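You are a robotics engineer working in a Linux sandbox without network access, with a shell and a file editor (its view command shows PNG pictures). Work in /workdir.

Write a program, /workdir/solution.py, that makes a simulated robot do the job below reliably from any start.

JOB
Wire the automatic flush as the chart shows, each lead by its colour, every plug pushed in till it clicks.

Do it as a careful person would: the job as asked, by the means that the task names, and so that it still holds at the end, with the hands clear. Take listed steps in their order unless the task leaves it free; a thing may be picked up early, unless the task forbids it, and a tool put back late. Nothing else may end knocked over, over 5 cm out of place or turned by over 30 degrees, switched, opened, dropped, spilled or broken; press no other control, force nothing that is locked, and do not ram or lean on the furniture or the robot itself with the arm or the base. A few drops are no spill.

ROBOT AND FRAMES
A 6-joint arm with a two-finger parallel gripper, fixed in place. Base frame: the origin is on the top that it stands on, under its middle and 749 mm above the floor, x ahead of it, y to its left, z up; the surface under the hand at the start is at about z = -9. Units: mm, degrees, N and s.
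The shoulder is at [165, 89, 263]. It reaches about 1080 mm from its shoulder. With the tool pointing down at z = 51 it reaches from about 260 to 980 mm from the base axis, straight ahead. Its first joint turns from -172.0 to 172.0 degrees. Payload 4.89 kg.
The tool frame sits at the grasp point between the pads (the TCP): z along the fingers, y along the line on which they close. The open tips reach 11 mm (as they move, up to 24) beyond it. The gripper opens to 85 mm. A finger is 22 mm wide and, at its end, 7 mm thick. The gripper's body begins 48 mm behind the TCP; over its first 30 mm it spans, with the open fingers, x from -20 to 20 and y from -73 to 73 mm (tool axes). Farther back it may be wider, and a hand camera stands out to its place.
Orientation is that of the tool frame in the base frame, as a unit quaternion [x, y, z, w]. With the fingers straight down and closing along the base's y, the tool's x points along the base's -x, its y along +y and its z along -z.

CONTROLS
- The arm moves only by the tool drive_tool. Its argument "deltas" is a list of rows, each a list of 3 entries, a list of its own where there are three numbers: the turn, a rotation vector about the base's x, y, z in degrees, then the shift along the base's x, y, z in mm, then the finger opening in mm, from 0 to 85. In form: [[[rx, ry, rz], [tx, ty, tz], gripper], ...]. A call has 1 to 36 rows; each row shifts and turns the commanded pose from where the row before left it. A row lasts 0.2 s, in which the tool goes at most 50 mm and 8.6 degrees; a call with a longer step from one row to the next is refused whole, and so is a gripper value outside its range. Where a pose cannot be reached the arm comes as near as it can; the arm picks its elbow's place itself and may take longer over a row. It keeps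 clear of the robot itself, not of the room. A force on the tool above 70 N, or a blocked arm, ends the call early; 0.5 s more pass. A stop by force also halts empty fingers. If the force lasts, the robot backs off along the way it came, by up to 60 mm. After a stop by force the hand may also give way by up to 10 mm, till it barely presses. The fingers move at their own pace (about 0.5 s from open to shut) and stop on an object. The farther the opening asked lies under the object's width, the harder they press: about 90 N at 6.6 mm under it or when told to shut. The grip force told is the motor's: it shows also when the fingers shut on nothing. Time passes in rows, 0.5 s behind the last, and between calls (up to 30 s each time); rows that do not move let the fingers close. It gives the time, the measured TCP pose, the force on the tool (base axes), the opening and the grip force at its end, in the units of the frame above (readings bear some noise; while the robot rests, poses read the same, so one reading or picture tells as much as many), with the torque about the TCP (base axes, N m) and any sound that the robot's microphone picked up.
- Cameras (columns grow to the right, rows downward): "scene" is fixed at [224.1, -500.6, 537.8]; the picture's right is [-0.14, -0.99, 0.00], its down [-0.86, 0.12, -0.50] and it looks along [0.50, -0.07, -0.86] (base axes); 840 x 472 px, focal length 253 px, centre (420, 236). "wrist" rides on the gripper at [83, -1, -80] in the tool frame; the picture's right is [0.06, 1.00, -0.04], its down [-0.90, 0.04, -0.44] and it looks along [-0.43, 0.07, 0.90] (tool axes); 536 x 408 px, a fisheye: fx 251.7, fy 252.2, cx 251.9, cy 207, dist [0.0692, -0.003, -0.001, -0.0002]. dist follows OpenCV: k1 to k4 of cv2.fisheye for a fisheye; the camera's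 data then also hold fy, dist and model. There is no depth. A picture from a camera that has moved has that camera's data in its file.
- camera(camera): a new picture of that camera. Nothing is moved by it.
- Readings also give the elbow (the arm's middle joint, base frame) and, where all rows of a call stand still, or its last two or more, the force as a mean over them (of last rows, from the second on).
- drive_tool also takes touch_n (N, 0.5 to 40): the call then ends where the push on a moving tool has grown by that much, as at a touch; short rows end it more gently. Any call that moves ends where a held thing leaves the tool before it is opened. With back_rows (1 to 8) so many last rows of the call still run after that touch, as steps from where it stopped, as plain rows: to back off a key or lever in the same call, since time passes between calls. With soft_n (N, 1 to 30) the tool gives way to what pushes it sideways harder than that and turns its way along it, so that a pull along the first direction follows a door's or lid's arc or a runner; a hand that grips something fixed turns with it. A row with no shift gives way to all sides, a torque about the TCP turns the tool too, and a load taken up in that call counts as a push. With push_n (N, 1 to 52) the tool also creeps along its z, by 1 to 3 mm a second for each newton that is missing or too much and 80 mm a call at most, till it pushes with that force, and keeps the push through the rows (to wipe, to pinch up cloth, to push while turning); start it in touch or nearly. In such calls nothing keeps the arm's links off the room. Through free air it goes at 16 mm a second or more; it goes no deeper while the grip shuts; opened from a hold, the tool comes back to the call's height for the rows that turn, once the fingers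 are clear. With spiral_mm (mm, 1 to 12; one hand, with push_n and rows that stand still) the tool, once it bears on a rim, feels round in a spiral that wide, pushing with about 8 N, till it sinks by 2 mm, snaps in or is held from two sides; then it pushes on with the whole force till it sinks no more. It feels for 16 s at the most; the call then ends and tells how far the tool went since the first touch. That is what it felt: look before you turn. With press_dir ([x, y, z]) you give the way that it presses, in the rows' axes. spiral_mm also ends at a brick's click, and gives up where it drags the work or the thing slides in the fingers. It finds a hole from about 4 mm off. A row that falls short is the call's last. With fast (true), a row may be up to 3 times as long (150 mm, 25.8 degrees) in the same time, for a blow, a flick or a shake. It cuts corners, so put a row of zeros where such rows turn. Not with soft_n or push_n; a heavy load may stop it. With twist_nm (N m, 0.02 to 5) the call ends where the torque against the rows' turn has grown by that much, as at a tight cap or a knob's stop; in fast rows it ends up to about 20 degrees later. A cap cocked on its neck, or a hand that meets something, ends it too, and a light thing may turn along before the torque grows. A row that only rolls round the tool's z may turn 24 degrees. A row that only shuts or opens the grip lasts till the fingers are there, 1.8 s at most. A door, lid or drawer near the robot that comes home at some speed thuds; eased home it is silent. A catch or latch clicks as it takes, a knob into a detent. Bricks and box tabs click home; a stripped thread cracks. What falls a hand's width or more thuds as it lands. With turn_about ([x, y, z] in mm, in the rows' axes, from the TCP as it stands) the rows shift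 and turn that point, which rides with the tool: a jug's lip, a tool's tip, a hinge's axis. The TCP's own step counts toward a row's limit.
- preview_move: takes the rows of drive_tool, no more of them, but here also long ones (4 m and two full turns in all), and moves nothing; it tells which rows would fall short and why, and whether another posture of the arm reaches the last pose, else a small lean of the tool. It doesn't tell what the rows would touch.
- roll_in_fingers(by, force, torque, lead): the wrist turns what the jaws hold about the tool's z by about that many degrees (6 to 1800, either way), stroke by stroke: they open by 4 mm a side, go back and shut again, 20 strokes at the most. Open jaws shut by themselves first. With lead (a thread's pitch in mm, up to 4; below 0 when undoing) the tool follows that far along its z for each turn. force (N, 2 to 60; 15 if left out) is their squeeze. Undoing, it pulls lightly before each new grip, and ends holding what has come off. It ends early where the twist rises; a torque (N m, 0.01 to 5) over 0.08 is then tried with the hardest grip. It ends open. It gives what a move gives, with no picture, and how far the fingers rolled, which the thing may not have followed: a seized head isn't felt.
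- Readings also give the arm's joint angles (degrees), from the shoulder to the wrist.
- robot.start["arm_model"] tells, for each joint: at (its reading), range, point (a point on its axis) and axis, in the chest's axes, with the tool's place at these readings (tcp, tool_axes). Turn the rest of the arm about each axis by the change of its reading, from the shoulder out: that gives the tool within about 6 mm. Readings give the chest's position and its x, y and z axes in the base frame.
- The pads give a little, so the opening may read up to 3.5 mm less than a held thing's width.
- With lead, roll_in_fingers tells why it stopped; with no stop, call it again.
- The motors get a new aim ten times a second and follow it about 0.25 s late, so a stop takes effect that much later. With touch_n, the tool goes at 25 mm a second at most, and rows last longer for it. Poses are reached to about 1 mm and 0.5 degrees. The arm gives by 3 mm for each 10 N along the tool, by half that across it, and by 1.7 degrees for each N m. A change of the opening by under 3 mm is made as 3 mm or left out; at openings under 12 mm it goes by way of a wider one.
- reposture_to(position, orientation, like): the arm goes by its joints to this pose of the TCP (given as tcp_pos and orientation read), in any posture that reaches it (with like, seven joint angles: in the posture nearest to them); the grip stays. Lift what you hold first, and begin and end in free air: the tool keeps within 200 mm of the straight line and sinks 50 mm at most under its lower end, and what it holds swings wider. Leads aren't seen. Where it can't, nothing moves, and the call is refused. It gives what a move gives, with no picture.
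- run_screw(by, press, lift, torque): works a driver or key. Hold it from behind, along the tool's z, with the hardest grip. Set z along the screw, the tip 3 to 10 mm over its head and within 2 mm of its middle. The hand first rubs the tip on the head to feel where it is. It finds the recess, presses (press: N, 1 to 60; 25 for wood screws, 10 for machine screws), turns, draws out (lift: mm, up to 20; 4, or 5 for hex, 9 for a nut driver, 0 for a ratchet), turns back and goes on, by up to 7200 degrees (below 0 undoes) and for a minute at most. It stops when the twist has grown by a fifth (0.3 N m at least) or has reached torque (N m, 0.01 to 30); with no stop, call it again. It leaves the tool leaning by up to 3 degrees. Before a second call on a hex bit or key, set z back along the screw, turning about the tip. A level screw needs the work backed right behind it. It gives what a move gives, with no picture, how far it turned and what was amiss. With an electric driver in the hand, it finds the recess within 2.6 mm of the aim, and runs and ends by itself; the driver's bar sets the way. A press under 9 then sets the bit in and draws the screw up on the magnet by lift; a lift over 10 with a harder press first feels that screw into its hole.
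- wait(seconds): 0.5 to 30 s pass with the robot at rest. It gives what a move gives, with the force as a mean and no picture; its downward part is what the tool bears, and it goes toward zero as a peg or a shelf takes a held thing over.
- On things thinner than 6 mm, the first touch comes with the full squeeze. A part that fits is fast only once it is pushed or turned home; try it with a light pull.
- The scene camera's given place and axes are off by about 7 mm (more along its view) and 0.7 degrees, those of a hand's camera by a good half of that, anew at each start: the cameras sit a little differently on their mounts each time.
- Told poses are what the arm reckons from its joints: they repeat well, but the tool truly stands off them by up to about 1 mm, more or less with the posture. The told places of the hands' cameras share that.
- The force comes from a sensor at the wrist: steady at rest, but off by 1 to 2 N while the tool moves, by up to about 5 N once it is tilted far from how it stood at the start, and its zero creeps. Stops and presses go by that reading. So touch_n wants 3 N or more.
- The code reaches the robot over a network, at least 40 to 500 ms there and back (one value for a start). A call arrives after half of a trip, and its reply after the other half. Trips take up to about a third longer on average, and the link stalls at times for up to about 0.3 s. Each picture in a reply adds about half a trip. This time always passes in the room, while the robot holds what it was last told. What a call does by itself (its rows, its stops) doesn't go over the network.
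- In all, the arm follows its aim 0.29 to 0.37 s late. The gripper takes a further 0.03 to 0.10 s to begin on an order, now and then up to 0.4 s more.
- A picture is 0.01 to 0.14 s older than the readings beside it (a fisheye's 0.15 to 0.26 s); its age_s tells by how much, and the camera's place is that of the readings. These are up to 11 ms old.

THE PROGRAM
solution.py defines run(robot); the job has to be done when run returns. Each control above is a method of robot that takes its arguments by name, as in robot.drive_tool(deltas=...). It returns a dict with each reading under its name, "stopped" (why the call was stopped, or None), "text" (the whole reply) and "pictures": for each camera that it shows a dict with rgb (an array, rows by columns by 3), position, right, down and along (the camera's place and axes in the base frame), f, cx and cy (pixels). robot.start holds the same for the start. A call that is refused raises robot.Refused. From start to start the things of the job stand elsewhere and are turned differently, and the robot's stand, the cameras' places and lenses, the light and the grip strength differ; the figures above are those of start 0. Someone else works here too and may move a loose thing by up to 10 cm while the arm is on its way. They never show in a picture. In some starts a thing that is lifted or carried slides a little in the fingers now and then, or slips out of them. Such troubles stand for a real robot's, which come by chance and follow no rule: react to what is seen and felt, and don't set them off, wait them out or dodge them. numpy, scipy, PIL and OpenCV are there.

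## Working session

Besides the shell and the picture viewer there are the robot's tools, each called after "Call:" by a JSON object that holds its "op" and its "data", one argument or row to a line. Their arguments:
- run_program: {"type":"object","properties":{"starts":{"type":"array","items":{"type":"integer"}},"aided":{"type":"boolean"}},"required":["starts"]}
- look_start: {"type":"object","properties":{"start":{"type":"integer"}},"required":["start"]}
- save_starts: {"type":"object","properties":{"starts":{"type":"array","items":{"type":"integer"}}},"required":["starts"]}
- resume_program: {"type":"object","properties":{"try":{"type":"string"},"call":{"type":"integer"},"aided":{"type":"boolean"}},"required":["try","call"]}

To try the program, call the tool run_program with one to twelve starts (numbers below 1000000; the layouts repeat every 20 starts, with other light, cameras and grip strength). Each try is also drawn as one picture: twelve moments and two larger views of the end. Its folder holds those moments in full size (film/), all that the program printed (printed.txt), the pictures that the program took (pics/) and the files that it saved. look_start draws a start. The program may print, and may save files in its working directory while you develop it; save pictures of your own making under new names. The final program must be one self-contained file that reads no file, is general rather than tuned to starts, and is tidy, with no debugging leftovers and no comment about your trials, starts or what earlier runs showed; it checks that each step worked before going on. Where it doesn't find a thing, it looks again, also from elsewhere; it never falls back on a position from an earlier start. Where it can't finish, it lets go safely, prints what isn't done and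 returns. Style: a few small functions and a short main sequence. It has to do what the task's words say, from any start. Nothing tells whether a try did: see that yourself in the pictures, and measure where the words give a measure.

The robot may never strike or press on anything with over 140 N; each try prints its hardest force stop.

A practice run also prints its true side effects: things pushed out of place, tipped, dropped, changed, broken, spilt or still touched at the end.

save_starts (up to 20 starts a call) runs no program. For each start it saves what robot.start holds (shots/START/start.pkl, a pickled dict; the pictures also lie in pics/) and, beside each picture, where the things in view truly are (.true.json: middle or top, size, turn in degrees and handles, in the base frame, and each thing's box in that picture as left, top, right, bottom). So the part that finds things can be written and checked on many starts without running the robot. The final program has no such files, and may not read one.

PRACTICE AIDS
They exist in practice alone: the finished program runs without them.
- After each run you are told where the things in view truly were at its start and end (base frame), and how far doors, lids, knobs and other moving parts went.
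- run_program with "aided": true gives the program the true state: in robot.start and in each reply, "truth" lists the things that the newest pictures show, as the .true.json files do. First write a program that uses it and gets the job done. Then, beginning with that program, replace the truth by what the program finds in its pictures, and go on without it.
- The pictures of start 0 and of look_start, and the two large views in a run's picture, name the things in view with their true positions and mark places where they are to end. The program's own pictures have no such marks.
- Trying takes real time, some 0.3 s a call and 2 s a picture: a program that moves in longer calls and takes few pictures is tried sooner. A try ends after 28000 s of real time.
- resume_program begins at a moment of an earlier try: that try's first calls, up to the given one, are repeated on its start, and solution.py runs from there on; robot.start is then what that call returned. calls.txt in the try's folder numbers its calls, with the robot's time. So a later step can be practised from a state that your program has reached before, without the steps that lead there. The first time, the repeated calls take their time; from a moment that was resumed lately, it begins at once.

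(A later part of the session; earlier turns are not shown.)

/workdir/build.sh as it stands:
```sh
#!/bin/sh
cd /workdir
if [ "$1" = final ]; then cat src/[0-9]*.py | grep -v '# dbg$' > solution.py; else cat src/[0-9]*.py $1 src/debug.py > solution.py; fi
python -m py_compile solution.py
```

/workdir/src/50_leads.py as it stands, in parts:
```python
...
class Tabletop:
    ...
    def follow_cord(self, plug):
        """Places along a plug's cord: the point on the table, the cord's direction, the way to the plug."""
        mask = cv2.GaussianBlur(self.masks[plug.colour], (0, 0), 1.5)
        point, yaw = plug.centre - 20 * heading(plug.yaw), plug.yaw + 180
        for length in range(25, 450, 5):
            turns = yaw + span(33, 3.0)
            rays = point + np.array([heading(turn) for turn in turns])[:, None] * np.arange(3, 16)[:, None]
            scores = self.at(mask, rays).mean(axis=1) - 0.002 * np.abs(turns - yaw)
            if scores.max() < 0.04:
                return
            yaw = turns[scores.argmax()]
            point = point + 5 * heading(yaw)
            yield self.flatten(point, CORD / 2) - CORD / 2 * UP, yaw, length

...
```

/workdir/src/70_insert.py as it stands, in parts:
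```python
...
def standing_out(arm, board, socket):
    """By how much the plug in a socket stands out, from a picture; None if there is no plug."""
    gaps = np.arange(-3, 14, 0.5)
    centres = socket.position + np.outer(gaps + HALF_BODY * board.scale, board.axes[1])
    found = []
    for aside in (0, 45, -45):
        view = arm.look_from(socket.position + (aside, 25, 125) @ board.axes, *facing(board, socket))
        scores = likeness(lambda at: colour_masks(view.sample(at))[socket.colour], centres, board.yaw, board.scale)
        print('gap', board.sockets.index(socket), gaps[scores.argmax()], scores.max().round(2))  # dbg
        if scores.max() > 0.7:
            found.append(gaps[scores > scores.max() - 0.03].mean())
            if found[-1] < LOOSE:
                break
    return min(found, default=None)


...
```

```bash
cd /workdir; cat src/20_board.py src/30_sockets.py src/40_chart.py; cat dev/sm.py dev/tv.py dev/runs.py dev/raw.sh
```

```text
# ---------------------------------------------------------------- the board

@dataclass
class Board:
    """`origin` is the middle of the front edge at the table's height; `yaw` looks into the sockets."""
    origin: np.ndarray
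    yaw: float
    length: float
    scale: float = 1.0
    sockets: tuple = ()

    @property
    def axes(self):
        return np.array([heading(self.yaw - 90), -heading(self.yaw), UP])

    def point(self, right, out, up):
        return self.origin + np.array([right, out, up]) @ self.axes

    def local(self, points):
        return (points - self.origin) @ self.axes.T


def woodiness(view):
    hue, saturation = hue_and_saturation(view.rgb)
    return (np.clip((saturation - 0.10) / 0.15, 0, 1) * (np.abs(hue - 33) < 27)).astype(np.float32)


def plank_score(top):
    """How much wood a strip as wide as the board holds, beginning at each row."""
    inside = ndimage.uniform_filter1d(top, 22, axis=0, origin=-10)
    beside = ndimage.uniform_filter1d(top, 8, axis=0)
    return np.sqrt(inside.clip(0)) - np.roll(beside, 6, axis=0) - np.roll(beside, -28, axis=0)


def edge_score(top):
    return (top - np.roll(top, 2, axis=0)).clip(0)


def spot_board(view, middle, yaws, rate):
    """The long straight strip of wood that faces the robot, and how well it shows."""
    wood, steps, best = woodiness(view), span(700, 4.0), (0.0, None)
    for yaw in yaws:
        points = grid(at_height(middle, 0), heading(yaw - 90), heading(yaw), steps, steps)
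        top = view.sample(points, wood)
        score = ndimage.uniform_filter1d(rate(top) * (points @ heading(yaw) > 100), 200, axis=1, mode="constant")
        row, column = np.unravel_index(score.argmax(), score.shape)
        if score[row, column] > best[0]:
            strip = (top[row:row + 5].max(axis=0) > 0.5) & (np.abs(steps - steps[column]) < 520)
            runs = ndimage.label(ndimage.binary_closing(strip, np.ones(60)) | strip)[0]
            ends = points[row, runs == np.bincount(runs, strip).argmax()][[0, -1]]
            best = score[row, column], Board(ends.mean(axis=0), yaw, np.linalg.norm(ends[1] - ends[0]))
    return best


def find_board(arm):
    """Look round from high up, then again from straight before the board."""
    first = np.clip(bearing(arm.position), -65, 40)
    arm.shift(UP * max(0.0, 380 - arm.position[2]), 45)
    arm.move(at_height(heading(first) * min(np.hypot(*arm.position[:2]), 760), 400), arm.angles[0])
    for direction in [first] + sorted(range(-80, 41, 40), key=lambda other: abs(abs(other - first) - 40)):
        view = arm.look_from(at_height(460 * heading(direction), 480), direction, -10)
        score, board = spot_board(view, 600 * heading(direction), direction + span(130, 2.0), plank_score)
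        print('rough', score, board)  # dbg
        for _ in range(3):
            if score < 0.12:
                break
            view, before = arm.look_from(board.point(0, 190, 370), board.yaw, 10), board
            score, board = spot_board(view, board.origin, board.yaw + span(20, 0.25), edge_score)
            print(score, board)  # dbg
            if score > 0.55 and board.length > 600 and np.linalg.norm(board.origin - before.origin) < 70:
                return board
    raise Stuck("the board was not found")


# ---------------------------------------------------------------- the sockets

@dataclass(eq=False)
class Socket:
    position: np.ndarray
    colour: str = ""
    plugged: bool = False


def socket_templates():
    """A dark hole in a pale case, and a bright rim in a dark one, at 0.5 mm a pixel."""
    radius = np.hypot(*np.meshgrid(span(8, 0.5), span(8, 0.5)))
    hole = -np.clip((3.2 - radius) / 2.0 + 0.5, 0, 1)
    return hole.astype(np.float32), (np.exp(-(radius - 3.5) ** 2 / 1.4) + 0.3 * hole).astype(np.float32)


def peak(score):
    """Column and row of the highest value, to a fraction of a pixel."""
    padded = np.pad(score, 1, mode="reflect")
    row, column = np.unravel_index(score.argmax(), score.shape)
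    lines = padded[row + 1, column:column + 3], padded[row:row + 3, column + 1]
    return np.array([column, row]) + [(a - c) / (2 * min(a - 2 * b + c, -1e-9)) for a, b, c in lines]


def spot_sockets(view, board, middle, wide, high, count=1):
    """The likeliest sockets on the upright plane through `middle`."""
    points = grid(middle, board.axes[0], UP, span(wide + 8, 0.5), span(high + 8, 0.5))
    grey = cv2.GaussianBlur(np.sqrt(view.sample(points).mean(axis=2)), (0, 0), 0.8)
    score = np.max([cv2.matchTemplate(grey, shape, cv2.TM_CCOEFF_NORMED) for shape in socket_templates()], axis=0)
    found = []
    while len(found) < count and score.max() > 0.68:
        column, row = peak(score)
        found.append(middle + (column / 2 - wide) * board.axes[0] + (row / 2 - high) * UP)
        score[:, max(0, int(column) - 60):int(column) + 60] = 0
    return sorted(found, key=lambda point: point @ board.axes[0])


def triangulate(arm, board, views, sockets):
    """Fit the sockets and the camera's mounting to all views; None unless they agree and form a row."""
    for radius in (14, 4):
        seen = [(view, index, view.project(point)) for view in views for index, socket in enumerate(sockets)
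                if np.linalg.norm(socket - view.position) < 330
                for point in spot_sockets(view, board, socket, radius, radius)]

        def misfit(values):
            for view in views:
                view.correct(values[:6])
            places = values[6:].reshape(-1, 3)
            return np.concatenate([view.project(places[index]) - pixel for view, index, pixel in seen]
                                  + [values[:3] / 10, values[3:6], (values[6:] - np.ravel(sockets)) / 1000])

        fit = least_squares(misfit, np.r_[arm.mount_error, np.ravel(sockets)], loss="soft_l1", f_scale=0.5)
        errors = np.linalg.norm(misfit(fit.x)[:2 * len(seen)].reshape(-1, 2), axis=1)
        sockets = fit.x[6:].reshape(-1, 3)
    support = np.bincount([index for _, index, _ in seen], errors < 1.5, len(sockets))
    print('mount', fit.x[:6], 'rms', np.sqrt(np.mean(errors ** 2)).round(2), errors.max().round(2), support)  # dbg
    if support.min() < 2 or np.linalg.svd(sockets - sockets.mean(axis=0))[1][1] > 4:
        return None
    arm.mount_error = fit.x[:6]
    return sockets


def find_sockets(arm, board):
    """Measure the eight sockets, set the board's frame on them, and return the views that show them."""
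    views = []
    for swing, nearer in ((0, 0), (7, 12), (-7, -25)):
        guesses = []
        for side, count, poses in ((0, 4, ((0, 45, 230), (-40, 25, 230), (0, 0, 200), (40, 25, 230))),
                                   (-1, 2, ((5, 25, 200), (30, 30, 225), (-20, 15, 215))),
                                   (1, 2, ((-5, 25, 200), (20, 15, 215), (-30, 30, 225)))):
            middle = board.point(side * board.length * 0.34, 0, 47)
            fresh = [arm.look_at(middle + 8 * UP, distance - nearer, board.yaw + turn + swing, pitch)
                     for turn, pitch, distance in poses]
            guesses += max((spot_sockets(view, board, middle, 125, 22, count) for view in fresh), key=len)
            views += fresh
        guesses.sort(key=lambda point: point @ board.axes[0])
        places = triangulate(arm, board, views, guesses) if len(guesses) == 8 else None
        if places is not None:
            board.sockets = tuple(Socket(place) for place in places)
            board.yaw = bearing(places[-1] - places[0]) + 90
            board.scale = np.linalg.norm(places[5] - places[2]) / (3 * PORT_SPACING)
            board.origin = places.mean(axis=0) - 50 * UP
            return views
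    raise Stuck("the sockets were not found")


# ---------------------------------------------------------------- the chart

def lettering(rgb):
    """The print in a patch, cut to its bounds and brought to one size; frames and edges are left out."""
    grey = cv2.GaussianBlur(rgb.mean(axis=2), (0, 0), 0.7)
    middle = grey[:, grey.shape[1] // 4:-grey.shape[1] // 4]
    ground = np.median(middle[-4:])
    ink = np.clip((grey - ground) * np.sign(middle[len(grey) // 2].mean() - ground), 0, None)
    ink = np.clip(ink - ndimage.maximum_filter1d(ink[-4:].max(axis=0), 5), 0, None)
    parts = ndimage.label(ink > 0.45 * np.percentile(ink, 98))[0]
    letters = ~np.isin(parts, np.r_[0, parts[0], parts[-1]]) & (np.bincount(parts.ravel())[parts] > 30)
    letters &= np.isin(parts, parts[int(0.4 * len(parts)):int(0.6 * len(parts))])
    if not letters.any():
        return np.zeros((14, 64))
    shape = cv2.resize(ink[ndimage.find_objects(letters.astype(int))[0]], (64, 14), interpolation=cv2.INTER_AREA)
    shape = cv2.GaussianBlur(shape, (0, 0), 1.0)
    shape -= shape.mean()
    return shape / (np.linalg.norm(shape) + 1e-9)


def chart_rows(view, board):
    """For each colour's line on the chart, the print at its left end and at its right end."""
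    down = np.array([0, 0.5, -0.866]) @ board.axes
    page = view.sample(grid(board.point(0, -170, 150), board.axes[0], down, span(380, 0.5), span(150, 0.5)))
    lines = []
    for mask in colour_masks(page).values():
        parts, bars = ndimage.label(mask > 0.1)[0], []
        for label, box in enumerate(ndimage.find_objects(parts), 1):
            rows, columns = np.nonzero(parts[box] == label)
            if 120 < np.ptp(columns) < 440 and np.ptp(columns) > 3 * np.ptp(rows):
                ends = np.array([0, columns.max()])
                bars.append(np.c_[ends + box[1].start, np.polyval(np.polyfit(columns, rows, 1), ends) + box[0].start])
        lines.append(bars)
    if not all(lines):
        return None
    ends = np.array(min(product(*lines), key=lambda bars: np.ptp(bars, axis=0).sum()))
    levels = 80 + 96 * ends[:, 0, 1].argsort().argsort()
    square = cv2.findHomography(ends.reshape(-1, 2), np.array([[x, y] for y in levels for x in (100.0, 400.0)]))[0]
    if square is None:
        return None
    page = cv2.warpPerspective(page, square, (680, 450))
    view.page = page  # dbg
    return [(lettering(page[y - 38:y + 38, 25:90]), lettering(page[y - 25:y + 25, 408:616])) for y in levels]


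def pair_up(printed, labels):
    """Which label each print on the chart reads like; None where that isn't clear."""
    alike = np.array([[max(np.sum(shape * seen) for seen in label) for label in labels] for shape in printed])
    ranked = sorted((alike[range(4), order].sum(), order) for order in permutations(range(4)))
    print(alike[range(4), ranked[-1][1]].round(2), round(ranked[-1][0] - ranked[-2][0], 2))  # dbg
    return ranked[-1][1] if ranked[-1][0] > 2.0 and ranked[-1][0] - ranked[-2][0] > 0.2 else None


def labels_over(sockets, views, board, wide):
    """The print over each socket, as the nearest views show it."""
    patch = grid(20 * UP, board.axes[0], -UP, span(wide, 0.5), span(11, 0.5))
    return [[lettering(view.sample(socket.position + patch))
             for view in sorted(views, key=lambda view: np.linalg.norm(view.position - socket.position))[:4]]
            for socket in sockets]


def read_chart(arm, board, views):
    """Give each socket its colour, by matching the chart's numbers and words with the labels on the cases."""
    ports, devices = board.sockets[2:6], board.sockets[:2] + board.sockets[6:]
    labels = labels_over(ports, views, board, 12), labels_over(devices, views, board, 44)
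    for right, distance, pitch in ((0, 360, 28), (-70, 330, 20), (70, 330, 20), (0, 310, 30), (0, 420, 35)):
        rows = chart_rows(arm.look_at(board.point(right, -170, 200), distance, board.yaw, pitch), board)
        orders = [pair_up(printed, seen) for printed, seen in zip(zip(*rows), labels)] if rows else [None]
        if all(orders):
            for colour, port, device in zip(COLOURS, *orders):
                ports[port].colour = devices[device].colour = colour
            print([socket.colour for socket in board.sockets])  # dbg
            return
    raise Stuck("the chart could not be read")


#!/usr/bin/env python
"""one line per round: sm.py 11_40 ... ; -q only shows rounds that are not plain successes"""
import sys,re,glob
q='-q' in sys.argv
names=[]
for a in sys.argv[1:]:
    if a=='-q': continue
    names+=[a] if '_' in a else [f"{a}_{d.split('start')[1]}" for d in sorted(glob.glob(f'/workdir/runs/{int(a):03d}_*'))]
for n in names:
    a,b=n.split('_',1); print('==',n); line='';k=0;odd=False;seat=[0,0,0]
    for l in open(f'/workdir/runs/{int(a):03d}_start{b}/log.txt'):
        l=l.strip(); f=[float(x) for x in re.findall(r'-?\d+\.?\d*',l)]
        if not l.startswith('##'):
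            if not l[:1].isdigit(): print(l); continue
            k=int(f[0]); who=l.split()[1]
            if 'take/grip' in who: line+=' w'+l.split(' w ')[1].split()[0]
            if ('stopped' in l or 'reach' in l or 'heard' in l) and 'push_home' not in who and 'feel' not in who:
                line+=f" [{k} {who.split('/')[-2]} {re.sub(r'.* w ','',l).replace('stopped in row','').replace('the force on the tool changed by as much','touch')[:46]}]"; odd=True
        elif l.startswith('## plug'): line+=f'{k} '+re.sub(r"\.\d*|array|[()\[\]',]",'',l[8:]).replace('  ',' ')
        elif l.startswith('## gap'): line+=f' {f[0]:.0f}:{f[1]}/{f[2]}'
        elif l.startswith('## nose'): seat=f[-3:]; line+=f" n{l.split()[2]}"
        elif l.startswith('## push'): line+=f" {'OK' if 'True' in l else 'miss'}({f[0]:.0f}N {f[1]-seat[0]:.1f},{f[3]-seat[2]:.1f} {f[2]:.1f}>{f[5]:.1f})"; odd|='False' in l
        elif l.startswith('## RESULT'):
            if not q or odd or 'False' in l: print(line,'' if 'True' in l else 'x')
            line='';odd=False
        elif not any(w in l for w in('seen [','Board(','mount','## [','table')): print(k,line,l[:200]); line=''
from show import *
# tv.py run:call[r] ...   r = raw picture
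ims=[];C={}
for a in sys.argv[1:]:
    n,k=a.split(':'); 
    if n not in C: C[n]=full(n)
    b,V=C[n]; raw=k.endswith('r'); k=int(k.rstrip('r')); k=max(x for x in V if x<=k); v=V[k]; setst(b,v)
    if raw: ims.append(lab(cv2.resize(v.rgb,None,fx=1.0,fy=1.0),f'{n}:{k}'))
    else:
        t=S.Tabletop(v,b); im=draw(t); px=lambda p: tuple(np.int32(b.local(p)[:2]+[560,0]))
        for p in t.plugs:
            for q,_,_ in t.follow_cord(p): cv2.circle(im,px(q),0,(255,255,255))
        ims.append(lab(im[:408,120:1000],f'{n}:{k}'))
sheet(ims,3 if all(a.endswith('r') for a in sys.argv[1:]) else 2)
import sys,glob,pickle,cv2,numpy as np,types
from scipy.spatial.transform import Rotation
np.set_printoptions(precision=2,suppress=True,linewidth=200,legacy='1.25')
def core():
    m=types.ModuleType('core'); sys.modules['core']=m
    for f in sorted(glob.glob('/workdir/src/[0-9]*.py')): exec(compile(open(f).read(),f,'exec'),m.__dict__)
    return m
S=core()
def folder(n): a,b=str(n).split("_"); return f"/workdir/runs/{int(a):03d}_start{b}"
def views(n,err=None):
    d=folder(n); recs=pickle.load(open(d+'/views.pkl','rb'))
    files=[f for f in sorted(glob.glob(d+'/pics/*.png'),key=lambda f:int(f.split('/')[-1].split('_')[0])) if not f.split('/')[-1].startswith('000')]
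    assert len(files)==len(recs),(len(files),len(recs))
    out=[]
    for r,f in zip(recs,files):
        p=dict(r['pic']); p['rgb']=cv2.imread(f)[:,:,::-1].copy()
        v=S.View(p,Rotation.from_quat(r['state']['orientation']),np.zeros(6) if err is None else np.array(err)) if r['cam']=='wrist' else types.SimpleNamespace(picture=p)
        v.rec=r; v.file=f; out.append(v)
    return out
def u8(x): return np.clip(x*200,0,255).astype(np.uint8) if x.dtype!=np.uint8 else x
def sheet(ims,cols,path='/workdir/pics/a.jpg',sc=1):
    ims=[u8(i) for i in ims]; ims=[np.dstack([i]*3) if i.ndim==2 else i for i in ims]
    if sc!=1: ims=[cv2.resize(i,None,fx=sc,fy=sc,interpolation=cv2.INTER_AREA if sc<1 else cv2.INTER_CUBIC) for i in ims]
    h=max(i.shape[0] for i in ims)+2; w=max(i.shape[1] for i in ims)+2
    ims=[cv2.copyMakeBorder(i,0,h-i.shape[0],0,w-i.shape[1],0) for i in ims]
    while len(ims)%cols: ims.append(np.zeros_like(ims[0]))
    cv2.imwrite(path,np.vstack([np.hstack(ims[i:i+cols]) for i in range(0,len(ims),cols)])[:,:,::-1],[1,88] if path.endswith('jpg') else [])
def board(n): return S.Board(**pickle.load(open(folder(n)+'/board.pkl','rb')))
def batch(k): return [f"{k}_{d.split('start')[1]}" for d in sorted(glob.glob(f'/workdir/runs/{k:03d}_*'))]
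def full(n):
    """board (with plugged flags settable by at()) and dict call->view"""
    d=pickle.load(open(folder(n)+'/board.pkl','rb')); m=d.pop('mount'); d['sockets']=tuple(S.Socket(**s) for s in d['sockets'])
    b=S.Board(**d); V={v.rec['n']:v for v in views(n,m)}
    st='0'*8;k=0
    for l in open(folder(n)+'/log.txt'):
        if l.startswith('## RESULT'): st=l.split()[4]
        elif l[0].isdigit() and int(l.split()[0]) in V: V[int(l.split()[0])].st=st
    return b,V
def setst(b,v):
    for s,c in zip(b.sockets,v.st): s.plugged=c=='1'
def lab(im,t):
    im=np.ascontiguousarray(u8(im)); cv2.putText(im,str(t),(3,13),0,.45,(255,0,255)); return im
def truths(b,v,name='plug'):
    return [(t['name'],b.local(np.array(t['centre'])).round(),t.get('tilt')) for t in v.rec['truth'] or [] if name in t['name']]
#!/bin/sh
# raw.sh 10_40 first last
d=$(printf "/workdir/runs/%03d_start%s" ${1%_*} ${1#*_})
awk -v a=$2 -v b=$3 '!/^##/{n=$1} n>=a&&n<=b' $d/log.txt | sed -E 's#wire/##; s#handle_plug/##; s/: the force on the tool changed.*much//; s/array//g' | cut -c1-170
```

View /workdir/start0/pics/000_scene.png

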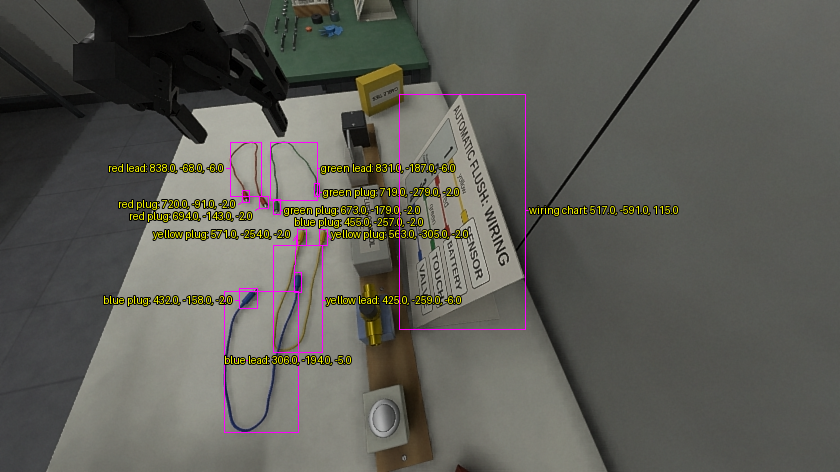

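```bash
cd /workdir; python - <<'E'
import re
p='src/70_insert.py'; s=open(p).read()
s=s.replace("gaps = np.arange(-3, 14, 0.5)","gaps = np.arange(-6, 14, 0.5)")
open(p,'w').write(s)
p='src/50_leads.py'; s=open(p).read()
s=s.replace("range(25, 450, 5)","range(25, 560, 5)")
open(p,'w').write(s)
E
./build.sh; ls runs | tail -10
```

```text
010_start44
010_start45
011_start40
011_start41
011_start43
011_start45
011_start47
011_start49
011_start53
011_start55
```

Call:
{"op": "run_program", "data": {
  "starts": [40,43,45,42,46,50,51,52],
  "aided": true
}}

```text
start 40: the program ran to its end; ended at 1550 s after 808 calls; force stops 0; side effects: none; picture: runs/012_start40/film.png
truly, at the start (base frame, mm): yellow lead middle [425.0, -259.0, -6.0]; yellow plug middle [571.0, -254.0, -2.0], turned -98.0 degrees; yellow plug middle [563.0, -305.0, -2.0], turned 81.0 degrees; red lead middle [839.0, -68.0, -6.0]; red plug middle [723.0, -91.0, -2.0], turned -72.0 degrees; red plug middle [693.0, -143.0, -2.0], turned -59.0 degrees; green lead middle [831.0, -187.0, -6.0]; green plug middle [673.0, -179.0, -2.0], turned -82.0 degrees; green plug middle [720.0, -279.0, -2.0], turned -85.0 degrees; blue lead middle [306.0, -193.0, -5.0]; blue plug middle [432.0, -158.0, -2.0], turned -124.0 degrees; blue plug middle [455.0, -256.0, -2.0], turned 90.0 degrees; wiring chart middle [517.0, -591.0, 115.0], turned 179.0 degrees
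truly, at the end (base frame, mm): yellow lead middle [621.0, -343.0, 27.0]; yellow plug middle [612.0, -368.0, 40.0], turned 4.0 degrees; yellow plug middle [746.0, -358.0, 40.0], turned -18.0 degrees; red lead middle [722.0, -247.0, 15.0]; red plug middle [566.0, -371.0, 41.0], turned -113.0 degrees; red plug middle [896.0, -348.0, 40.0], turned -178.0 degrees; green lead middle [346.0, -275.0, 14.0]; green plug middle [188.0, -399.0, 40.0], turned -167.0 degrees; green plug middle [519.0, -375.0, 40.0], turned 165.0 degrees; blue lead middle [388.0, -341.0, 8.0]; blue plug middle [337.0, -388.0, 40.0], turned 2.0 degrees; blue plug middle [472.0, -379.0, 40.0], turned -179.0 degrees; carton of fuses middle [21.0, -574.0, 13.0], turned -126.0 degrees; wiring chart middle [517.0, -591.0, 115.0], turned 179.0 degrees

start 43: the program ran to its end; ended at 841 s after 373 calls; force stops 0; side effects: none; picture: runs/012_start43/film.png
truly, at the start (base frame, mm): yellow lead middle [81.0, -628.0, 1.0]; yellow plug middle [141.0, -499.0, 5.0], turned -63.0 degrees; yellow plug middle [244.0, -602.0, 5.0], turned -93.0 degrees; red lead middle [94.0, -314.0, 1.0]; red plug middle [72.0, -467.0, 5.0], turned 21.0 degrees; red plug middle [124.0, -441.0, 5.0], turned -13.0 degrees; green lead middle [335.0, -313.0, 1.0]; green plug middle [311.0, -392.0, 5.0], turned -2.0 degrees; green plug middle [295.0, -483.0, 5.0], turned 134.0 degrees; blue lead middle [295.0, -775.0, 1.0]; blue plug middle [257.0, -635.0, 5.0], turned -159.0 degrees; blue plug middle [351.0, -634.0, 5.0], turned -10.0 degrees; wiring chart middle [594.0, -476.0, 127.0], turned -87.0 degrees
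truly, at the end (base frame, mm): yellow lead middle [235.0, -397.0, 17.0]; yellow plug middle [364.0, -472.0, 47.0], turned -86.0 degrees; red lead middle [315.0, -339.0, 36.0]; red plug middle [360.0, -519.0, 47.0], turned 95.0 degrees; green lead middle [258.0, -720.0, 23.0]; green plug middle [355.0, -565.0, 47.0], turned 87.0 degrees; green plug middle [322.0, -895.0, 47.0], turned 83.0 degrees; blue lead middle [206.0, -667.0, 21.0]; blue plug middle [350.0, -611.0, 48.0], turned -100.0 degrees; blue plug middle [336.0, -746.0, 47.0], turned 77.0 degrees; carton of fuses middle [464.0, -1081.0, 20.0], turned -111.0 degrees

start 45: the program ran to its end; ended at 1694 s after 823 calls; force stops 0; side effects: none; picture: runs/012_start45/film.png
truly, at the start (base frame, mm): yellow lead middle [172.0, -681.0, 2.0]; yellow plug middle [183.0, -535.0, 6.0], turned -9.0 degrees; yellow plug middle [260.0, -561.0, 6.0], turned 152.0 degrees; red lead middle [170.0, -233.0, 2.0]; red plug middle [148.0, -358.0, 6.0], turned -157.0 degrees; red plug middle [250.0, -380.0, 6.0], turned -157.0 degrees; green lead middle [316.0, -336.0, 2.0]; green plug middle [277.0, -431.0, 6.0], turned -165.0 degrees; green plug middle [285.0, -505.0, 6.0], turned 161.0 degrees; blue lead middle [335.0, -842.0, 3.0]; blue plug middle [334.0, -691.0, 6.0], turned -53.0 degrees; blue plug middle [332.0, -719.0, 6.0], turned 18.0 degrees; wiring chart middle [618.0, -524.0, 137.0], turned -92.0 degrees
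truly, at the end (base frame, mm): yellow lead middle [167.0, -550.0, 13.0]; yellow plug middle [366.0, -491.0, 47.0], turned 67.0 degrees; yellow plug middle [154.0, -742.0, 7.0], turned 80.0 degrees; red lead middle [256.0, -368.0, 21.0]; red plug middle [365.0, -536.0, 47.0], turned -101.0 degrees; red plug middle [372.0, -205.0, 47.0], turned -113.0 degrees; green lead middle [254.0, -754.0, 22.0]; green plug middle [357.0, -914.0, 47.0], turned 89.0 degrees; green plug middle [364.0, -583.0, 47.0], turned -126.0 degrees; blue lead middle [73.0, -662.0, 3.0]; blue plug middle [191.0, -556.0, 6.0], turned -47.0 degrees; blue plug middle [73.0, -516.0, 6.0], turned -32.0 degrees

start 42: the program ran to its end; ended at 1011 s after 451 calls; force stops 0; side effects: none; picture: runs/012_start42/film.png
truly, at the start (base frame, mm): yellow lead middle [235.0, -647.0, -1.0]; yellow plug middle [144.0, -533.0, 3.0], turned 28.0 degrees; yellow plug middle [191.0, -508.0, 3.0], turned -152.0 degrees; red lead middle [139.0, -309.0, -1.0]; red plug middle [64.0, -445.0, 3.0], turned -24.0 degrees; red plug middle [176.0, -455.0, 3.0], turned 178.0 degrees; green lead middle [289.0, -374.0, -1.0]; green plug middle [279.0, -489.0, 3.0], turned -20.0 degrees; green plug middle [254.0, -534.0, 3.0], turned 161.0 degrees; blue lead middle [220.0, -722.0, 0.0]; blue plug middle [219.0, -597.0, 3.0], turned -27.0 degrees; blue plug middle [280.0, -573.0, 3.0], turned -30.0 degrees
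truly, at the end (base frame, mm): yellow lead middle [304.0, -353.0, 16.0]; yellow plug middle [362.0, -346.0, 47.0], turned -96.0 degrees; yellow plug middle [350.0, -477.0, 47.0], turned -97.0 degrees; red lead middle [202.0, -405.0, 8.0]; red plug middle [36.0, -469.0, 3.0], turned 143.0 degrees; red plug middle [346.0, -526.0, 47.0], turned 84.0 degrees; green lead middle [214.0, -734.0, 23.0]; green plug middle [312.0, -904.0, 47.0], turned 82.0 degrees; green plug middle [341.0, -575.0, 46.0], turned -103.0 degrees; blue lead middle [194.0, -699.0, 17.0]; blue plug middle [337.0, -624.0, 47.0], turned -95.0 degrees; blue plug middle [325.0, -755.0, 47.0], turned -95.0 degrees

start 46: the program ran to its end; ended at 747 s after 371 calls; force stops 0; side effects: none; picture: runs/012_start46/film.png
truly, at the start (base frame, mm): yellow lead middle [236.0, -645.0, 3.0]; yellow plug middle [194.0, -475.0, 6.0], turned 5.0 degrees; yellow plug middle [303.0, -537.0, 6.0], turned -11.0 degrees; red lead middle [226.0, -283.0, 2.0]; red plug middle [156.0, -392.0, 6.0], turned -38.0 degrees; red plug middle [231.0, -444.0, 6.0], turned -179.0 degrees; green lead middle [311.0, -300.0, 2.0]; green plug middle [264.0, -450.0, 6.0], turned -1.0 degrees; green plug middle [330.0, -432.0, 6.0], turned -19.0 degrees; blue lead middle [241.0, -810.0, 3.0]; blue plug middle [242.0, -666.0, 6.0], turned -161.0 degrees; blue plug middle [266.0, -678.0, 7.0], turned -56.0 degrees
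truly, at the end (base frame, mm): yellow lead middle [260.0, -430.0, 21.0]; yellow plug middle [382.0, -316.0, 50.0], turned -88.0 degrees; yellow plug middle [376.0, -447.0, 50.0], turned -83.0 degrees; red lead middle [288.0, -351.0, 28.0]; red plug middle [388.0, -166.0, 50.0], turned 82.0 degrees; red plug middle [374.0, -496.0, 50.0], turned -122.0 degrees; green lead middle [301.0, -660.0, 29.0]; green plug middle [371.0, -545.0, 50.0], turned -82.0 degrees; green plug middle [358.0, -874.0, 50.0], turned 84.0 degrees; blue lead middle [280.0, -527.0, 11.0]; blue plug middle [153.0, -436.0, 6.0], turned 22.0 degrees; blue plug middle [370.0, -593.0, 50.0], turned -101.0 degrees; wiring chart middle [608.0, -588.0, 131.0], turned -86.0 degrees

start 50: the program ran to its end; ended at 687 s after 326 calls; force stops 0; side effects: none; picture: runs/012_start50/film.png
truly, at the start (base frame, mm): yellow lead middle [56.0, -740.0, -2.0]; yellow plug middle [107.0, -609.0, 2.0], turned -26.0 degrees; yellow plug middle [152.0, -631.0, 2.0], turned -56.0 degrees; red lead middle [77.0, -307.0, -2.0]; red plug middle [120.0, -427.0, 2.0], turned -132.0 degrees; red plug middle [171.0, -432.0, 2.0], turned -148.0 degrees; green lead middle [261.0, -344.0, -2.0]; green plug middle [241.0, -488.0, 2.0], turned 3.0 degrees; green plug middle [293.0, -486.0, 2.0], turned -178.0 degrees; blue lead middle [269.0, -738.0, -2.0]; blue plug middle [204.0, -590.0, 2.0], turned -170.0 degrees; blue plug middle [326.0, -604.0, 2.0], turned -179.0 degrees; wiring chart middle [619.0, -452.0, 128.0], turned -89.0 degrees; carton of cable ties middle [558.0, -44.0, 19.0], turned 119.0 degrees
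truly, at the end (base frame, mm): yellow lead middle [264.0, -367.0, 18.0]; yellow plug middle [377.0, -339.0, 44.0], turned -94.0 degrees; yellow plug middle [373.0, -473.0, 44.0], turned 1.0 degrees; red lead middle [273.0, -356.0, 18.0]; red plug middle [372.0, -520.0, 44.0], turned -100.0 degrees; red plug middle [382.0, -189.0, 44.0], turned -91.0 degrees; green lead middle [266.0, -744.0, 19.0]; green plug middle [360.0, -899.0, 44.0], turned 92.0 degrees; green plug middle [370.0, -568.0, 44.0], turned -95.0 degrees; blue lead middle [296.0, -716.0, 16.0]; blue plug middle [365.0, -749.0, 44.0], turned -94.0 degrees; blue plug middle [369.0, -615.0, 44.0], turned 91.0 degrees; carton of fuses middle [547.0, -1064.0, 19.0], turned -128.0 degrees

start 51: the program ran to its end; ended at 755 s after 340 calls; force stops 0; side effects: none; picture: runs/012_start51/film.png
truly, at the start (base frame, mm): yellow lead middle [379.0, -286.0, -4.0]; yellow plug middle [492.0, -325.0, -1.0], turned 105.0 degrees; yellow plug middle [530.0, -275.0, -1.0], turned 105.0 degrees; red lead middle [652.0, -134.0, -5.0]; red plug middle [498.0, -155.0, -1.0], turned 101.0 degrees; red plug middle [541.0, -222.0, -1.0], turned 118.0 degrees; green lead middle [811.0, -310.0, -5.0]; green plug middle [718.0, -237.0, -1.0], turned 100.0 degrees; green plug middle [634.0, -340.0, -1.0], turned 86.0 degrees; blue lead middle [259.0, -269.0, -5.0]; blue plug middle [383.0, -338.0, -1.0], turned -69.0 degrees; blue plug middle [344.0, -365.0, -1.0], turned 58.0 degrees; carton of fuses middle [7.0, -646.0, 51.0], turned 179.0 degrees
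truly, at the end (base frame, mm): yellow lead middle [659.0, -283.0, 13.0]; yellow plug middle [596.0, -408.0, 42.0], turned -6.0 degrees; yellow plug middle [729.0, -409.0, 42.0], turned -18.0 degrees; red lead middle [741.0, -331.0, 24.0]; red plug middle [880.0, -411.0, 42.0], turned -179.0 degrees; red plug middle [549.0, -407.0, 42.0], turned 168.0 degrees; green lead middle [332.0, -326.0, 20.0]; green plug middle [170.0, -403.0, 42.0], turned -178.0 degrees; green plug middle [500.0, -407.0, 42.0], turned 173.0 degrees; blue lead middle [396.0, -281.0, 15.0]; blue plug middle [319.0, -404.0, 42.0], turned -179.0 degrees; blue plug middle [453.0, -406.0, 43.0], turned 176.0 degrees; carton of fuses middle [7.0, -646.0, 51.0], turned 179.0 degrees

start 52: the program ran to its end; ended at 1653 s after 775 calls; force stops 0; side effects: none; picture: runs/012_start52/film.png
truly, at the start (base frame, mm): 
truly, at the end (base frame, mm): yellow lead middle [525.0, -291.0, 40.0]; yellow plug middle [349.0, -227.0, 12.0], turned -30.0 degrees; yellow plug middle [756.0, -345.0, 48.0], turned -178.0 degrees; red lead middle [754.0, -286.0, 24.0]; red plug middle [576.0, -347.0, 48.0], turned 25.0 degrees; red plug middle [907.0, -345.0, 48.0], turned -174.0 degrees; green lead middle [349.0, -308.0, 19.0]; green plug middle [528.0, -347.0, 48.0], turned 3.0 degrees; green plug middle [197.0, -349.0, 48.0], turned 3.0 degrees; blue lead middle [363.0, -272.0, 41.0]; blue plug middle [347.0, -348.0, 47.0], turned 168.0 degrees; blue plug middle [481.0, -347.0, 48.0], turned -180.0 degrees; wiring chart middle [551.0, -620.0, 137.0], turned -179.0 degrees
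```

```bash
cd /workdir; python dev/sm.py -q 12 | cut -c1-260
```

```text
== 12_40
81 yellow -113 116 -1 112 0 0 False 40 to 2 w5.7 x
98 yellow -206 129 6 129 0 0 True 0 to 2 w13.2 n-2.25 miss(58N 0.4,0.5 28.4>20.7) miss(58N 0.4,1.7 28.2>22.3) miss(22N 0.5,-3.1 27.9>27.5) miss(21N 2.7,-0.3 27.8>27.3) miss(16N -2.3,-0.4 28.0>27.7) x
170 yellow -251 156 15 129 0 0 True 0 to 2 w13.5 n-1.75 miss(59N 0.5,1.3 28.3>23.1) miss(58N 0.4,2.5 28.1>22.7) miss(22N -0.4,-2.9 27.9>27.5) miss(62N 2.1,0.3 27.1>22.6) miss(22N -3.0,-0.6 27.4>27.1) x
249 yellow -203 145 0 128 0 0 True 0 to 2 w13.2 n-2.25 miss(56N 0.4,0.4 26.6>22.7) miss(61N 0.6,1.4 26.1>22.9) miss(21N -0.1,-2.4 27.6>27.2) miss(60N 2.5,0.2 27.2>22.9) miss(21N -2.6,-0.7 27.7>27.0) x
327 yellow -262 158 15 129 0 0 True 0 to 2 w13.5 n-0.75 miss(57N 0.5,0.9 28.6>23.1) miss(58N 0.4,1.5 27.8>23.2) miss(23N -0.1,-3.0 28.3>27.9) miss(22N 3.0,-0.2 28.3>27.9) miss(17N -2.6,-0.3 28.6>28.4) x
398 yellow -215  145 1 128 0 0 True 0 to 2 w13.5 n-1.25 miss(61N -0.3,-0.2 27.4>23.8) miss(16N 0.5,1.8 26.3>26.0) miss(21N 0.3,-3.5 28.5>28.1) miss(61N 2.5,-0.5 28.1>23.6) miss(23N -2.1,-0.4 28.2>28.0) x
470 yellow -273 156 21 128 0 0 True 0 to 2 w13.2 n-1.0 miss(57N 0.2,0.1 26.9>24.3) miss(57N 0.4,1.8 26.6>24.3) miss(20N -0.4,-2.8 28.3>27.8) miss(62N 2.8,0.0 28.1>24.2) miss(60N -1.7,0.2 27.9>24.2) x
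 [553 look_from 22.4  {'heard': 'thud'}]558 blue -221 123 99 129 0 0 True 0 to 5 w13.2 n-1.75 OK(24N 0.5,-0.5 28.0>19.7) 
641 green -184  88 -80 128 0 0 False 40 to 4 w1.6 x
686 green -138 228 -137 128 0 0 False 0 to 7 w13.2 x
808  0:-6.0/1.19 1:-2.0/1.24 2:-2.5/1.15 3:-2.5/1.27 4:-2.0/1.29 5:-2.0/1.3 6:0.0/0.92 7:-1.5/1.25 ## All eight plugs have clicked home.
== 12_42
82 blue 87 142 53 130 0 0 False 0 to 5 w14.0 x
156 green 31 63 -67 124 0 0 False 55 to 7 w2.4 x
284 red -53 326 -121 131 0 0 True 0 to 0 [287 take 23.6  {'out of reach, approached as far as the] [288 take 23.6  {'out of reach, approached as far as the] [289 take 23.6  {'out of reach, approached as far as the] x
297 red -53 327 -121 131 0 0 True 0 to 0 [300 take 23.6  {'out of reach, approached as far as the] [301 take 23.6  {'out of reach, approached as far as the] [302 take 23.6  {'out of reach, approached as far as the] x
310 red -53 327 -121 131 0 0 True 0 to 0 [313 take 23.6  {'out of reach, approached as far as the] [314 take 23.6  {'out of reach, approached as far as the] [315 take 23.6  {'out of reach, approached as far as the] x
323 red -53 327 -121 131 0 0 True 0 to 0 [326 take 23.6  {'out of reach, approached as far as the] [327 take 23.6  {'out of reach, approached as far as the] [328 take 23.6  {'out of reach, approached as far as the] x
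336 red -53 327 -121 131 0 0 True 0 to 0 [339 take 23.6  {'out of reach, approached as far as the] [340 take 23.6  {'out of reach, approached as far as the] [341 take 23.6  {'out of reach, approached as far as the] x
349 red -53 327 -121 131 0 0 True 0 to 0 [352 take 23.6  {'out of reach, approached as far as the] [353 take 23.6  {'out of reach, approached as far as the] [354 take 23.6  {'out of reach, approached as far as the] x
362 red -53 327 -121 131 0 0 True 0 to 0 [365 take 23.6  {'out of reach, approached as far as the] [366 take 23.6  {'out of reach, approached as far as the] [367 take 23.6  {'out of reach, approached as far as the] x
375 red -53 327 -121 131 0 0 True 0 to 0 [378 take 23.6  {'out of reach, approached as far as the] [379 take 23.6  {'out of reach, approached as far as the] [380 take 23.6  {'out of reach, approached as far as the] x
388 red -53 327 -121 131 0 0 True 0 to 0 [391 take 23.6  {'out of reach, approached as far as the] [392 take 23.6  {'out of reach, approached as far as the] [393 take 23.6  {'out of reach, approached as far as the] x
 [396 look_from 23.6  {'out of reach, approached as far as the] [397 look_from 23.6  {'out of reach, approached as far as the] [398 look_from 23.6  {'out of reach, approached as far as the]403 red -53 327 -121 131 0 0 True 0 to 0 [406 take 23.6  {'out of reach
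 [411 look_from 23.6  {'out of reach, approached as far as the] [412 look_from 23.6  {'out of reach, approached as far as the] [413 look_from 23.6  {'out of reach, approached as far as the]418 red -53 327 -121 131 0 0 True 0 to 0 [421 take 23.6  {'out of reach
431 red -53 327 -121 131 0 0 True 0 to 0 [434 take 23.6  {'out of reach, approached as far as the] [435 take 23.6  {'out of reach, approached as far as the] [436 take 23.6  {'out of reach, approached as far as the] x
444 red -53 327 -121 131 0 0 True 0 to 0 [447 take 23.6  {'out of reach, approached as far as the] [448 take 23.6  {'out of reach, approached as far as the] [449 take 23.6  {'out of reach, approached as far as the] x
451  ## The wiring is not done: some plugs would not go in
== 12_43
53 blue 91 8 84 117 0 0 False 295 to 6 w2.9 x
154 yellow -50 239 77 131 0 0 False 40 to 1 w2.3 x
198 blue 221 126 18 130 0 0 False 0 to 6 w13.7 x
295 red -55 240 -162 132 0 0 False 80 to 0 [299 take 16.7  9: touch a] w2.0 x
312 red 97 251 -141 132 0 0 False 40 to 0 w2.0 x
373  0:-6.0/0.93 1:-2.5/1.13 2:-3.5/1.2 3:-3.0/1.26 4:-3.0/1.27 5:-3.0/1.3 6:-2.0/1.0 7:-3.0/1.29 ## All eight plugs have clicked home.
== 12_45
53 blue 131 40 109 124 0 14 False 0 to 5 w13.2 x
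70 blue 140 40 110 131 12 14 False 0 to 5 w12.9 x
115 green -88 122 -81 131 0 0 False 0 to 7 w13.2 x
132 green -61 178 -96 130 0 0 True 0 to 7 w13.2 n-0.75 miss(57N 0.1,0.2 28.0>21.2) [159 insert 13.2  1: touch a] [160 insert 13.2  1: touch a] [161 insert 13.2  1: touch a] [162 lay_down 13.2  1: touch a] [163 lay_down 13.2  1: touch a] x
171 green 364 12 -3 96 12 0 False 70 to 7 w2.4 x
 [186 look_from 22.5  {'heard': 'thud'}]188 yellow  9 123 -33 123 0 0 False 80 to 1 w3.3 [195 lay_down 3.3  4: touch a] [197 lay_down 3.3  6: touch a] x
205 green -15 85 77 129 0 0 False 0 to 7 w13.2 x
222 green -79 128  94 130 0 0 True 0 to 7 w13.2 n-0.75 miss(58N 0.4,0.2 27.7>20.6) miss(58N -0.3,3.3 26.8>19.9) miss(58N -0.2,-2.5 25.1>19.7) miss(57N 2.0,-0.4 24.5>19.8) miss(58N -2.5,-0.5 24.8>19.6) [318 insert 12.9  1: touch a] x
331 green -123  168 70 130 0 0 True 0 to 7 w13.2 n-0.75 miss(56N 0.1,0.1 28.2>20.7) [358 insert 12.9  1: touch a] [359 insert 12.9  1: touch a] [360 insert 12.9  1: touch a] [361 lay_down 12.9  1: touch a] [362 lay_down 12.9  1: touch a] x
370 yellow 23 58 -35 123 0 0 False 40 to 2 w1.5 x
414 green 364 12 -1 96 25 -3 False 40 to 7 w0.0 [421 let_go 22.8  {'out of reach, approached as far as the] x
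427 green 324 29 -39 127 25 3 False 0 to 7 w13.2 x
526 yellow 94 156 -48 129 0 0 True 0 to 1 w13.2 n-1.75 miss(57N -0.2,0.2 28.5>21.8) miss(59N 0.1,1.8 28.2>23.1) miss(17N -0.5,-2.5 28.4>28.0) miss(17N 3.3,-0.3 28.6>27.9) miss(18N -2.7,-0.6 28.4>28.1) x
597 yellow 143 166 -49 129 0 0 False 40 to 1 [601 take 17.1  9: touch a] w1.2 x
614 yellow 69 137 -49 128 0 0 True 0 to 1 w13.2 n-1.75 miss(58N -0.1,-0.2 27.7>22.3) miss(58N -0.5,2.2 27.7>21.1) miss(18N 0.1,-2.9 26.8>26.7) miss(21N 0.7,0.8 24.7>23.8) miss(18N -3.3,-0.4 27.0>26.7) x
683 yellow 111 145 -37 128 0 0 True 0 to 1 w13.2 n-1.0 miss(57N 0.2,0.4 27.6>22.0) miss(57N 0.1,1.3 26.4>23.0) miss(18N 0.1,-3.0 27.1>26.8) miss(57N 2.4,0.1 26.8>22.7) miss(18N -2.6,-0.3 26.8>26.5) x
755 yellow 146 190 -60 129 0 0 True 0 to 1 w13.2 n-1.5 miss(58N 0.4,0.4 28.3>22.5) miss(58N 0.2,1.0 28.0>22.7) miss(19N -0.2,-2.7 27.2>26.9) miss(59N 2.6,-0.5 27.1>20.8) miss(18N -3.4,-0.4 26.0>25.7) x
823  ## The wiring is not done: some plugs would not go in
== 12_46
53 green -86 60 -106 132 0 7 False 0 to 4 w14.0 x
128 green -63 128 -84 123 0 0 False 0 to 4 w14.0 x
228 blue -28 188 96 120 0 0 False 45 to 5 w1.4 x
305 blue -75 236 115 132 None to 6 x
311 blue -75 237  115 132 None to 6 x
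317 blue -75 236 115 132 None to 6 x
323 blue -75 236 114 132 None to 6 x
329 blue -76  236 115 132 None to 6 x
335 blue -76 236 114 132 None to 6 x
341 blue -75 237 114 132 None to 6 x
347 blue -75 236 115 132 None to 6 x
353 blue -76 237 115 132 None to 6 x
359 blue -76 237 115 132 None to 6 x
365 blue -76 236 114 132 None to 6 x
371 blue -76 237 115 132 None to 6 x
371  ## The wiring is not done: some plugs would not go in
== 12_50
56 blue 59 56 92 131 0 7 False 0 to 6 w13.6 x
235 red -93 246 -73 126 0 0 False 40 to 3 w2.4 x
326  0:-6.0/1.08 1:-2.0/1.24 2:-3.0/1.21 3:-2.5/1.28 4:-2.5/1.27 5:-2.5/1.29 6:-3.0/1.02 7:-2.0/1.27 ## All eight plugs have clicked home.
== 12_51
56 blue 179 52 58 129 25 0 False 0 to 5 w13.6 x
100 green -150 247 -111 127 0 0 False 0 to 7 w13.6 x
172 blue 87 180 96 131 0 0 False 40 to 5 w1.6 x
340  0:-6.0/1.07 1:-2.5/1.21 2:-3.0/1.23 3:-2.5/1.26 4:-2.5/1.28 5:-3.0/1.28 6:-3.5/1.0 7:-2.0/1.27 ## All eight plugs have clicked home.
== 12_52
56 blue 102 26 91 128 -12 -3 False 315 to 5 [60 take 17.5  9: touch a] w1.7 x
73 green -85 130 -142 125 0 0 False 40 to 4 w1.7 x
117 green -158 263 111 131 0 0 False 0 to 7 [121 take 23.3  8: touch a] w12.7 x
160 yellow -79 162 59 125 0 0 True 0 to 1 [164 take 23.3  9: touch a] x
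198 red -28 218 -88 125 0 0 False 40 to 0 [202 take 17.3  8: touch a] w1.2 x
215 red 81 15 -29 120 0 0 False 80 to 0 [219 take 17.3  9: touch a] w2.4 x
285 yellow -73 145  -27 129 0 0 False 95 to 2 w2.4 [294 lay_down 1.9  5: touch a] x
302 yellow -216 131 -35 131 0 0 False 70 to 2 w2.4 x
319 yellow -74 114 -69 129 0 0 True 0 to 2 w13.2 n-2.75 miss(21N 0.1,-1.3 26.6>26.5) miss(61N -0.2,3.6 26.2>23.1) miss(23N 0.4,-3.7 26.9>26.5) miss(19N 2.6,-0.5 26.7>26.3) miss(23N -3.1,0.3 26.8>26.3) x
384 yellow -37 147 -65 129 0 0 True 0 to 2 w13.7 n-6.0 x
404 yellow -3 187 -71 129 0 0 True 0 to 2 w13.2 n-1.75 miss(63N 0.0,0.7 26.4>23.2) miss(17N -0.1,2.9 25.5>25.0) miss(21N 0.2,-3.3 27.4>26.8) miss(22N 2.2,-1.1 27.4>26.7) miss(20N -2.9,-0.0 27.1>26.6) x
472 yellow 17 217 -80 130 0 0 True 0 to 2 w13.7 n0.25 miss(61N -0.2,0.6 29.2>23.5) miss(57N 0.4,1.7 29.0>23.9) miss(16N -0.2,-3.1 29.3>29.1) miss(56N 2.5,-0.6 29.2>23.9) miss(57N -2.3,-0.0 29.0>24.0) x
559 yellow  1 230 -80 129 0 0 True 0 to 2 w13.7 n-1.5 miss(57N 0.2,2.1 26.0>23.7) miss(61N -0.4,2.5 26.6>23.4) miss(20N 0.1,-3.1 27.7>27.2) miss(20N 3.0,-0.1 27.4>27.0) miss(22N -2.9,-0.7 27.7>27.1) x
631 yellow  4 232 -78 129 0 0 True 0 to 2 w13.7 n-1.5 miss(61N 0.0,-0.1 27.2>23.7) miss(18N -0.2,2.6 25.7>25.0) miss(22N -0.1,-2.3 27.7>27.3) miss(20N 2.9,0.4 27.7>27.3) miss(21N -2.6,0.2 27.4>26.9) x
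723 yellow 54 118 -65 129 0 0 False 75 to 2 w0.7 x
 [735 look_from 22.3  {'heard': 'thud'}]740 blue -147 172 134 132 0 0 True 0 to 6 w13.7 n2.5 miss(24N -0.7,-0.4 30.9>30.6) miss(22N 0.5,2.4 31.2>30.9) OK(23N -0.3,-4.2 30.8>21.9) 
775  ## The wiring is not done: some plugs would not go in
```

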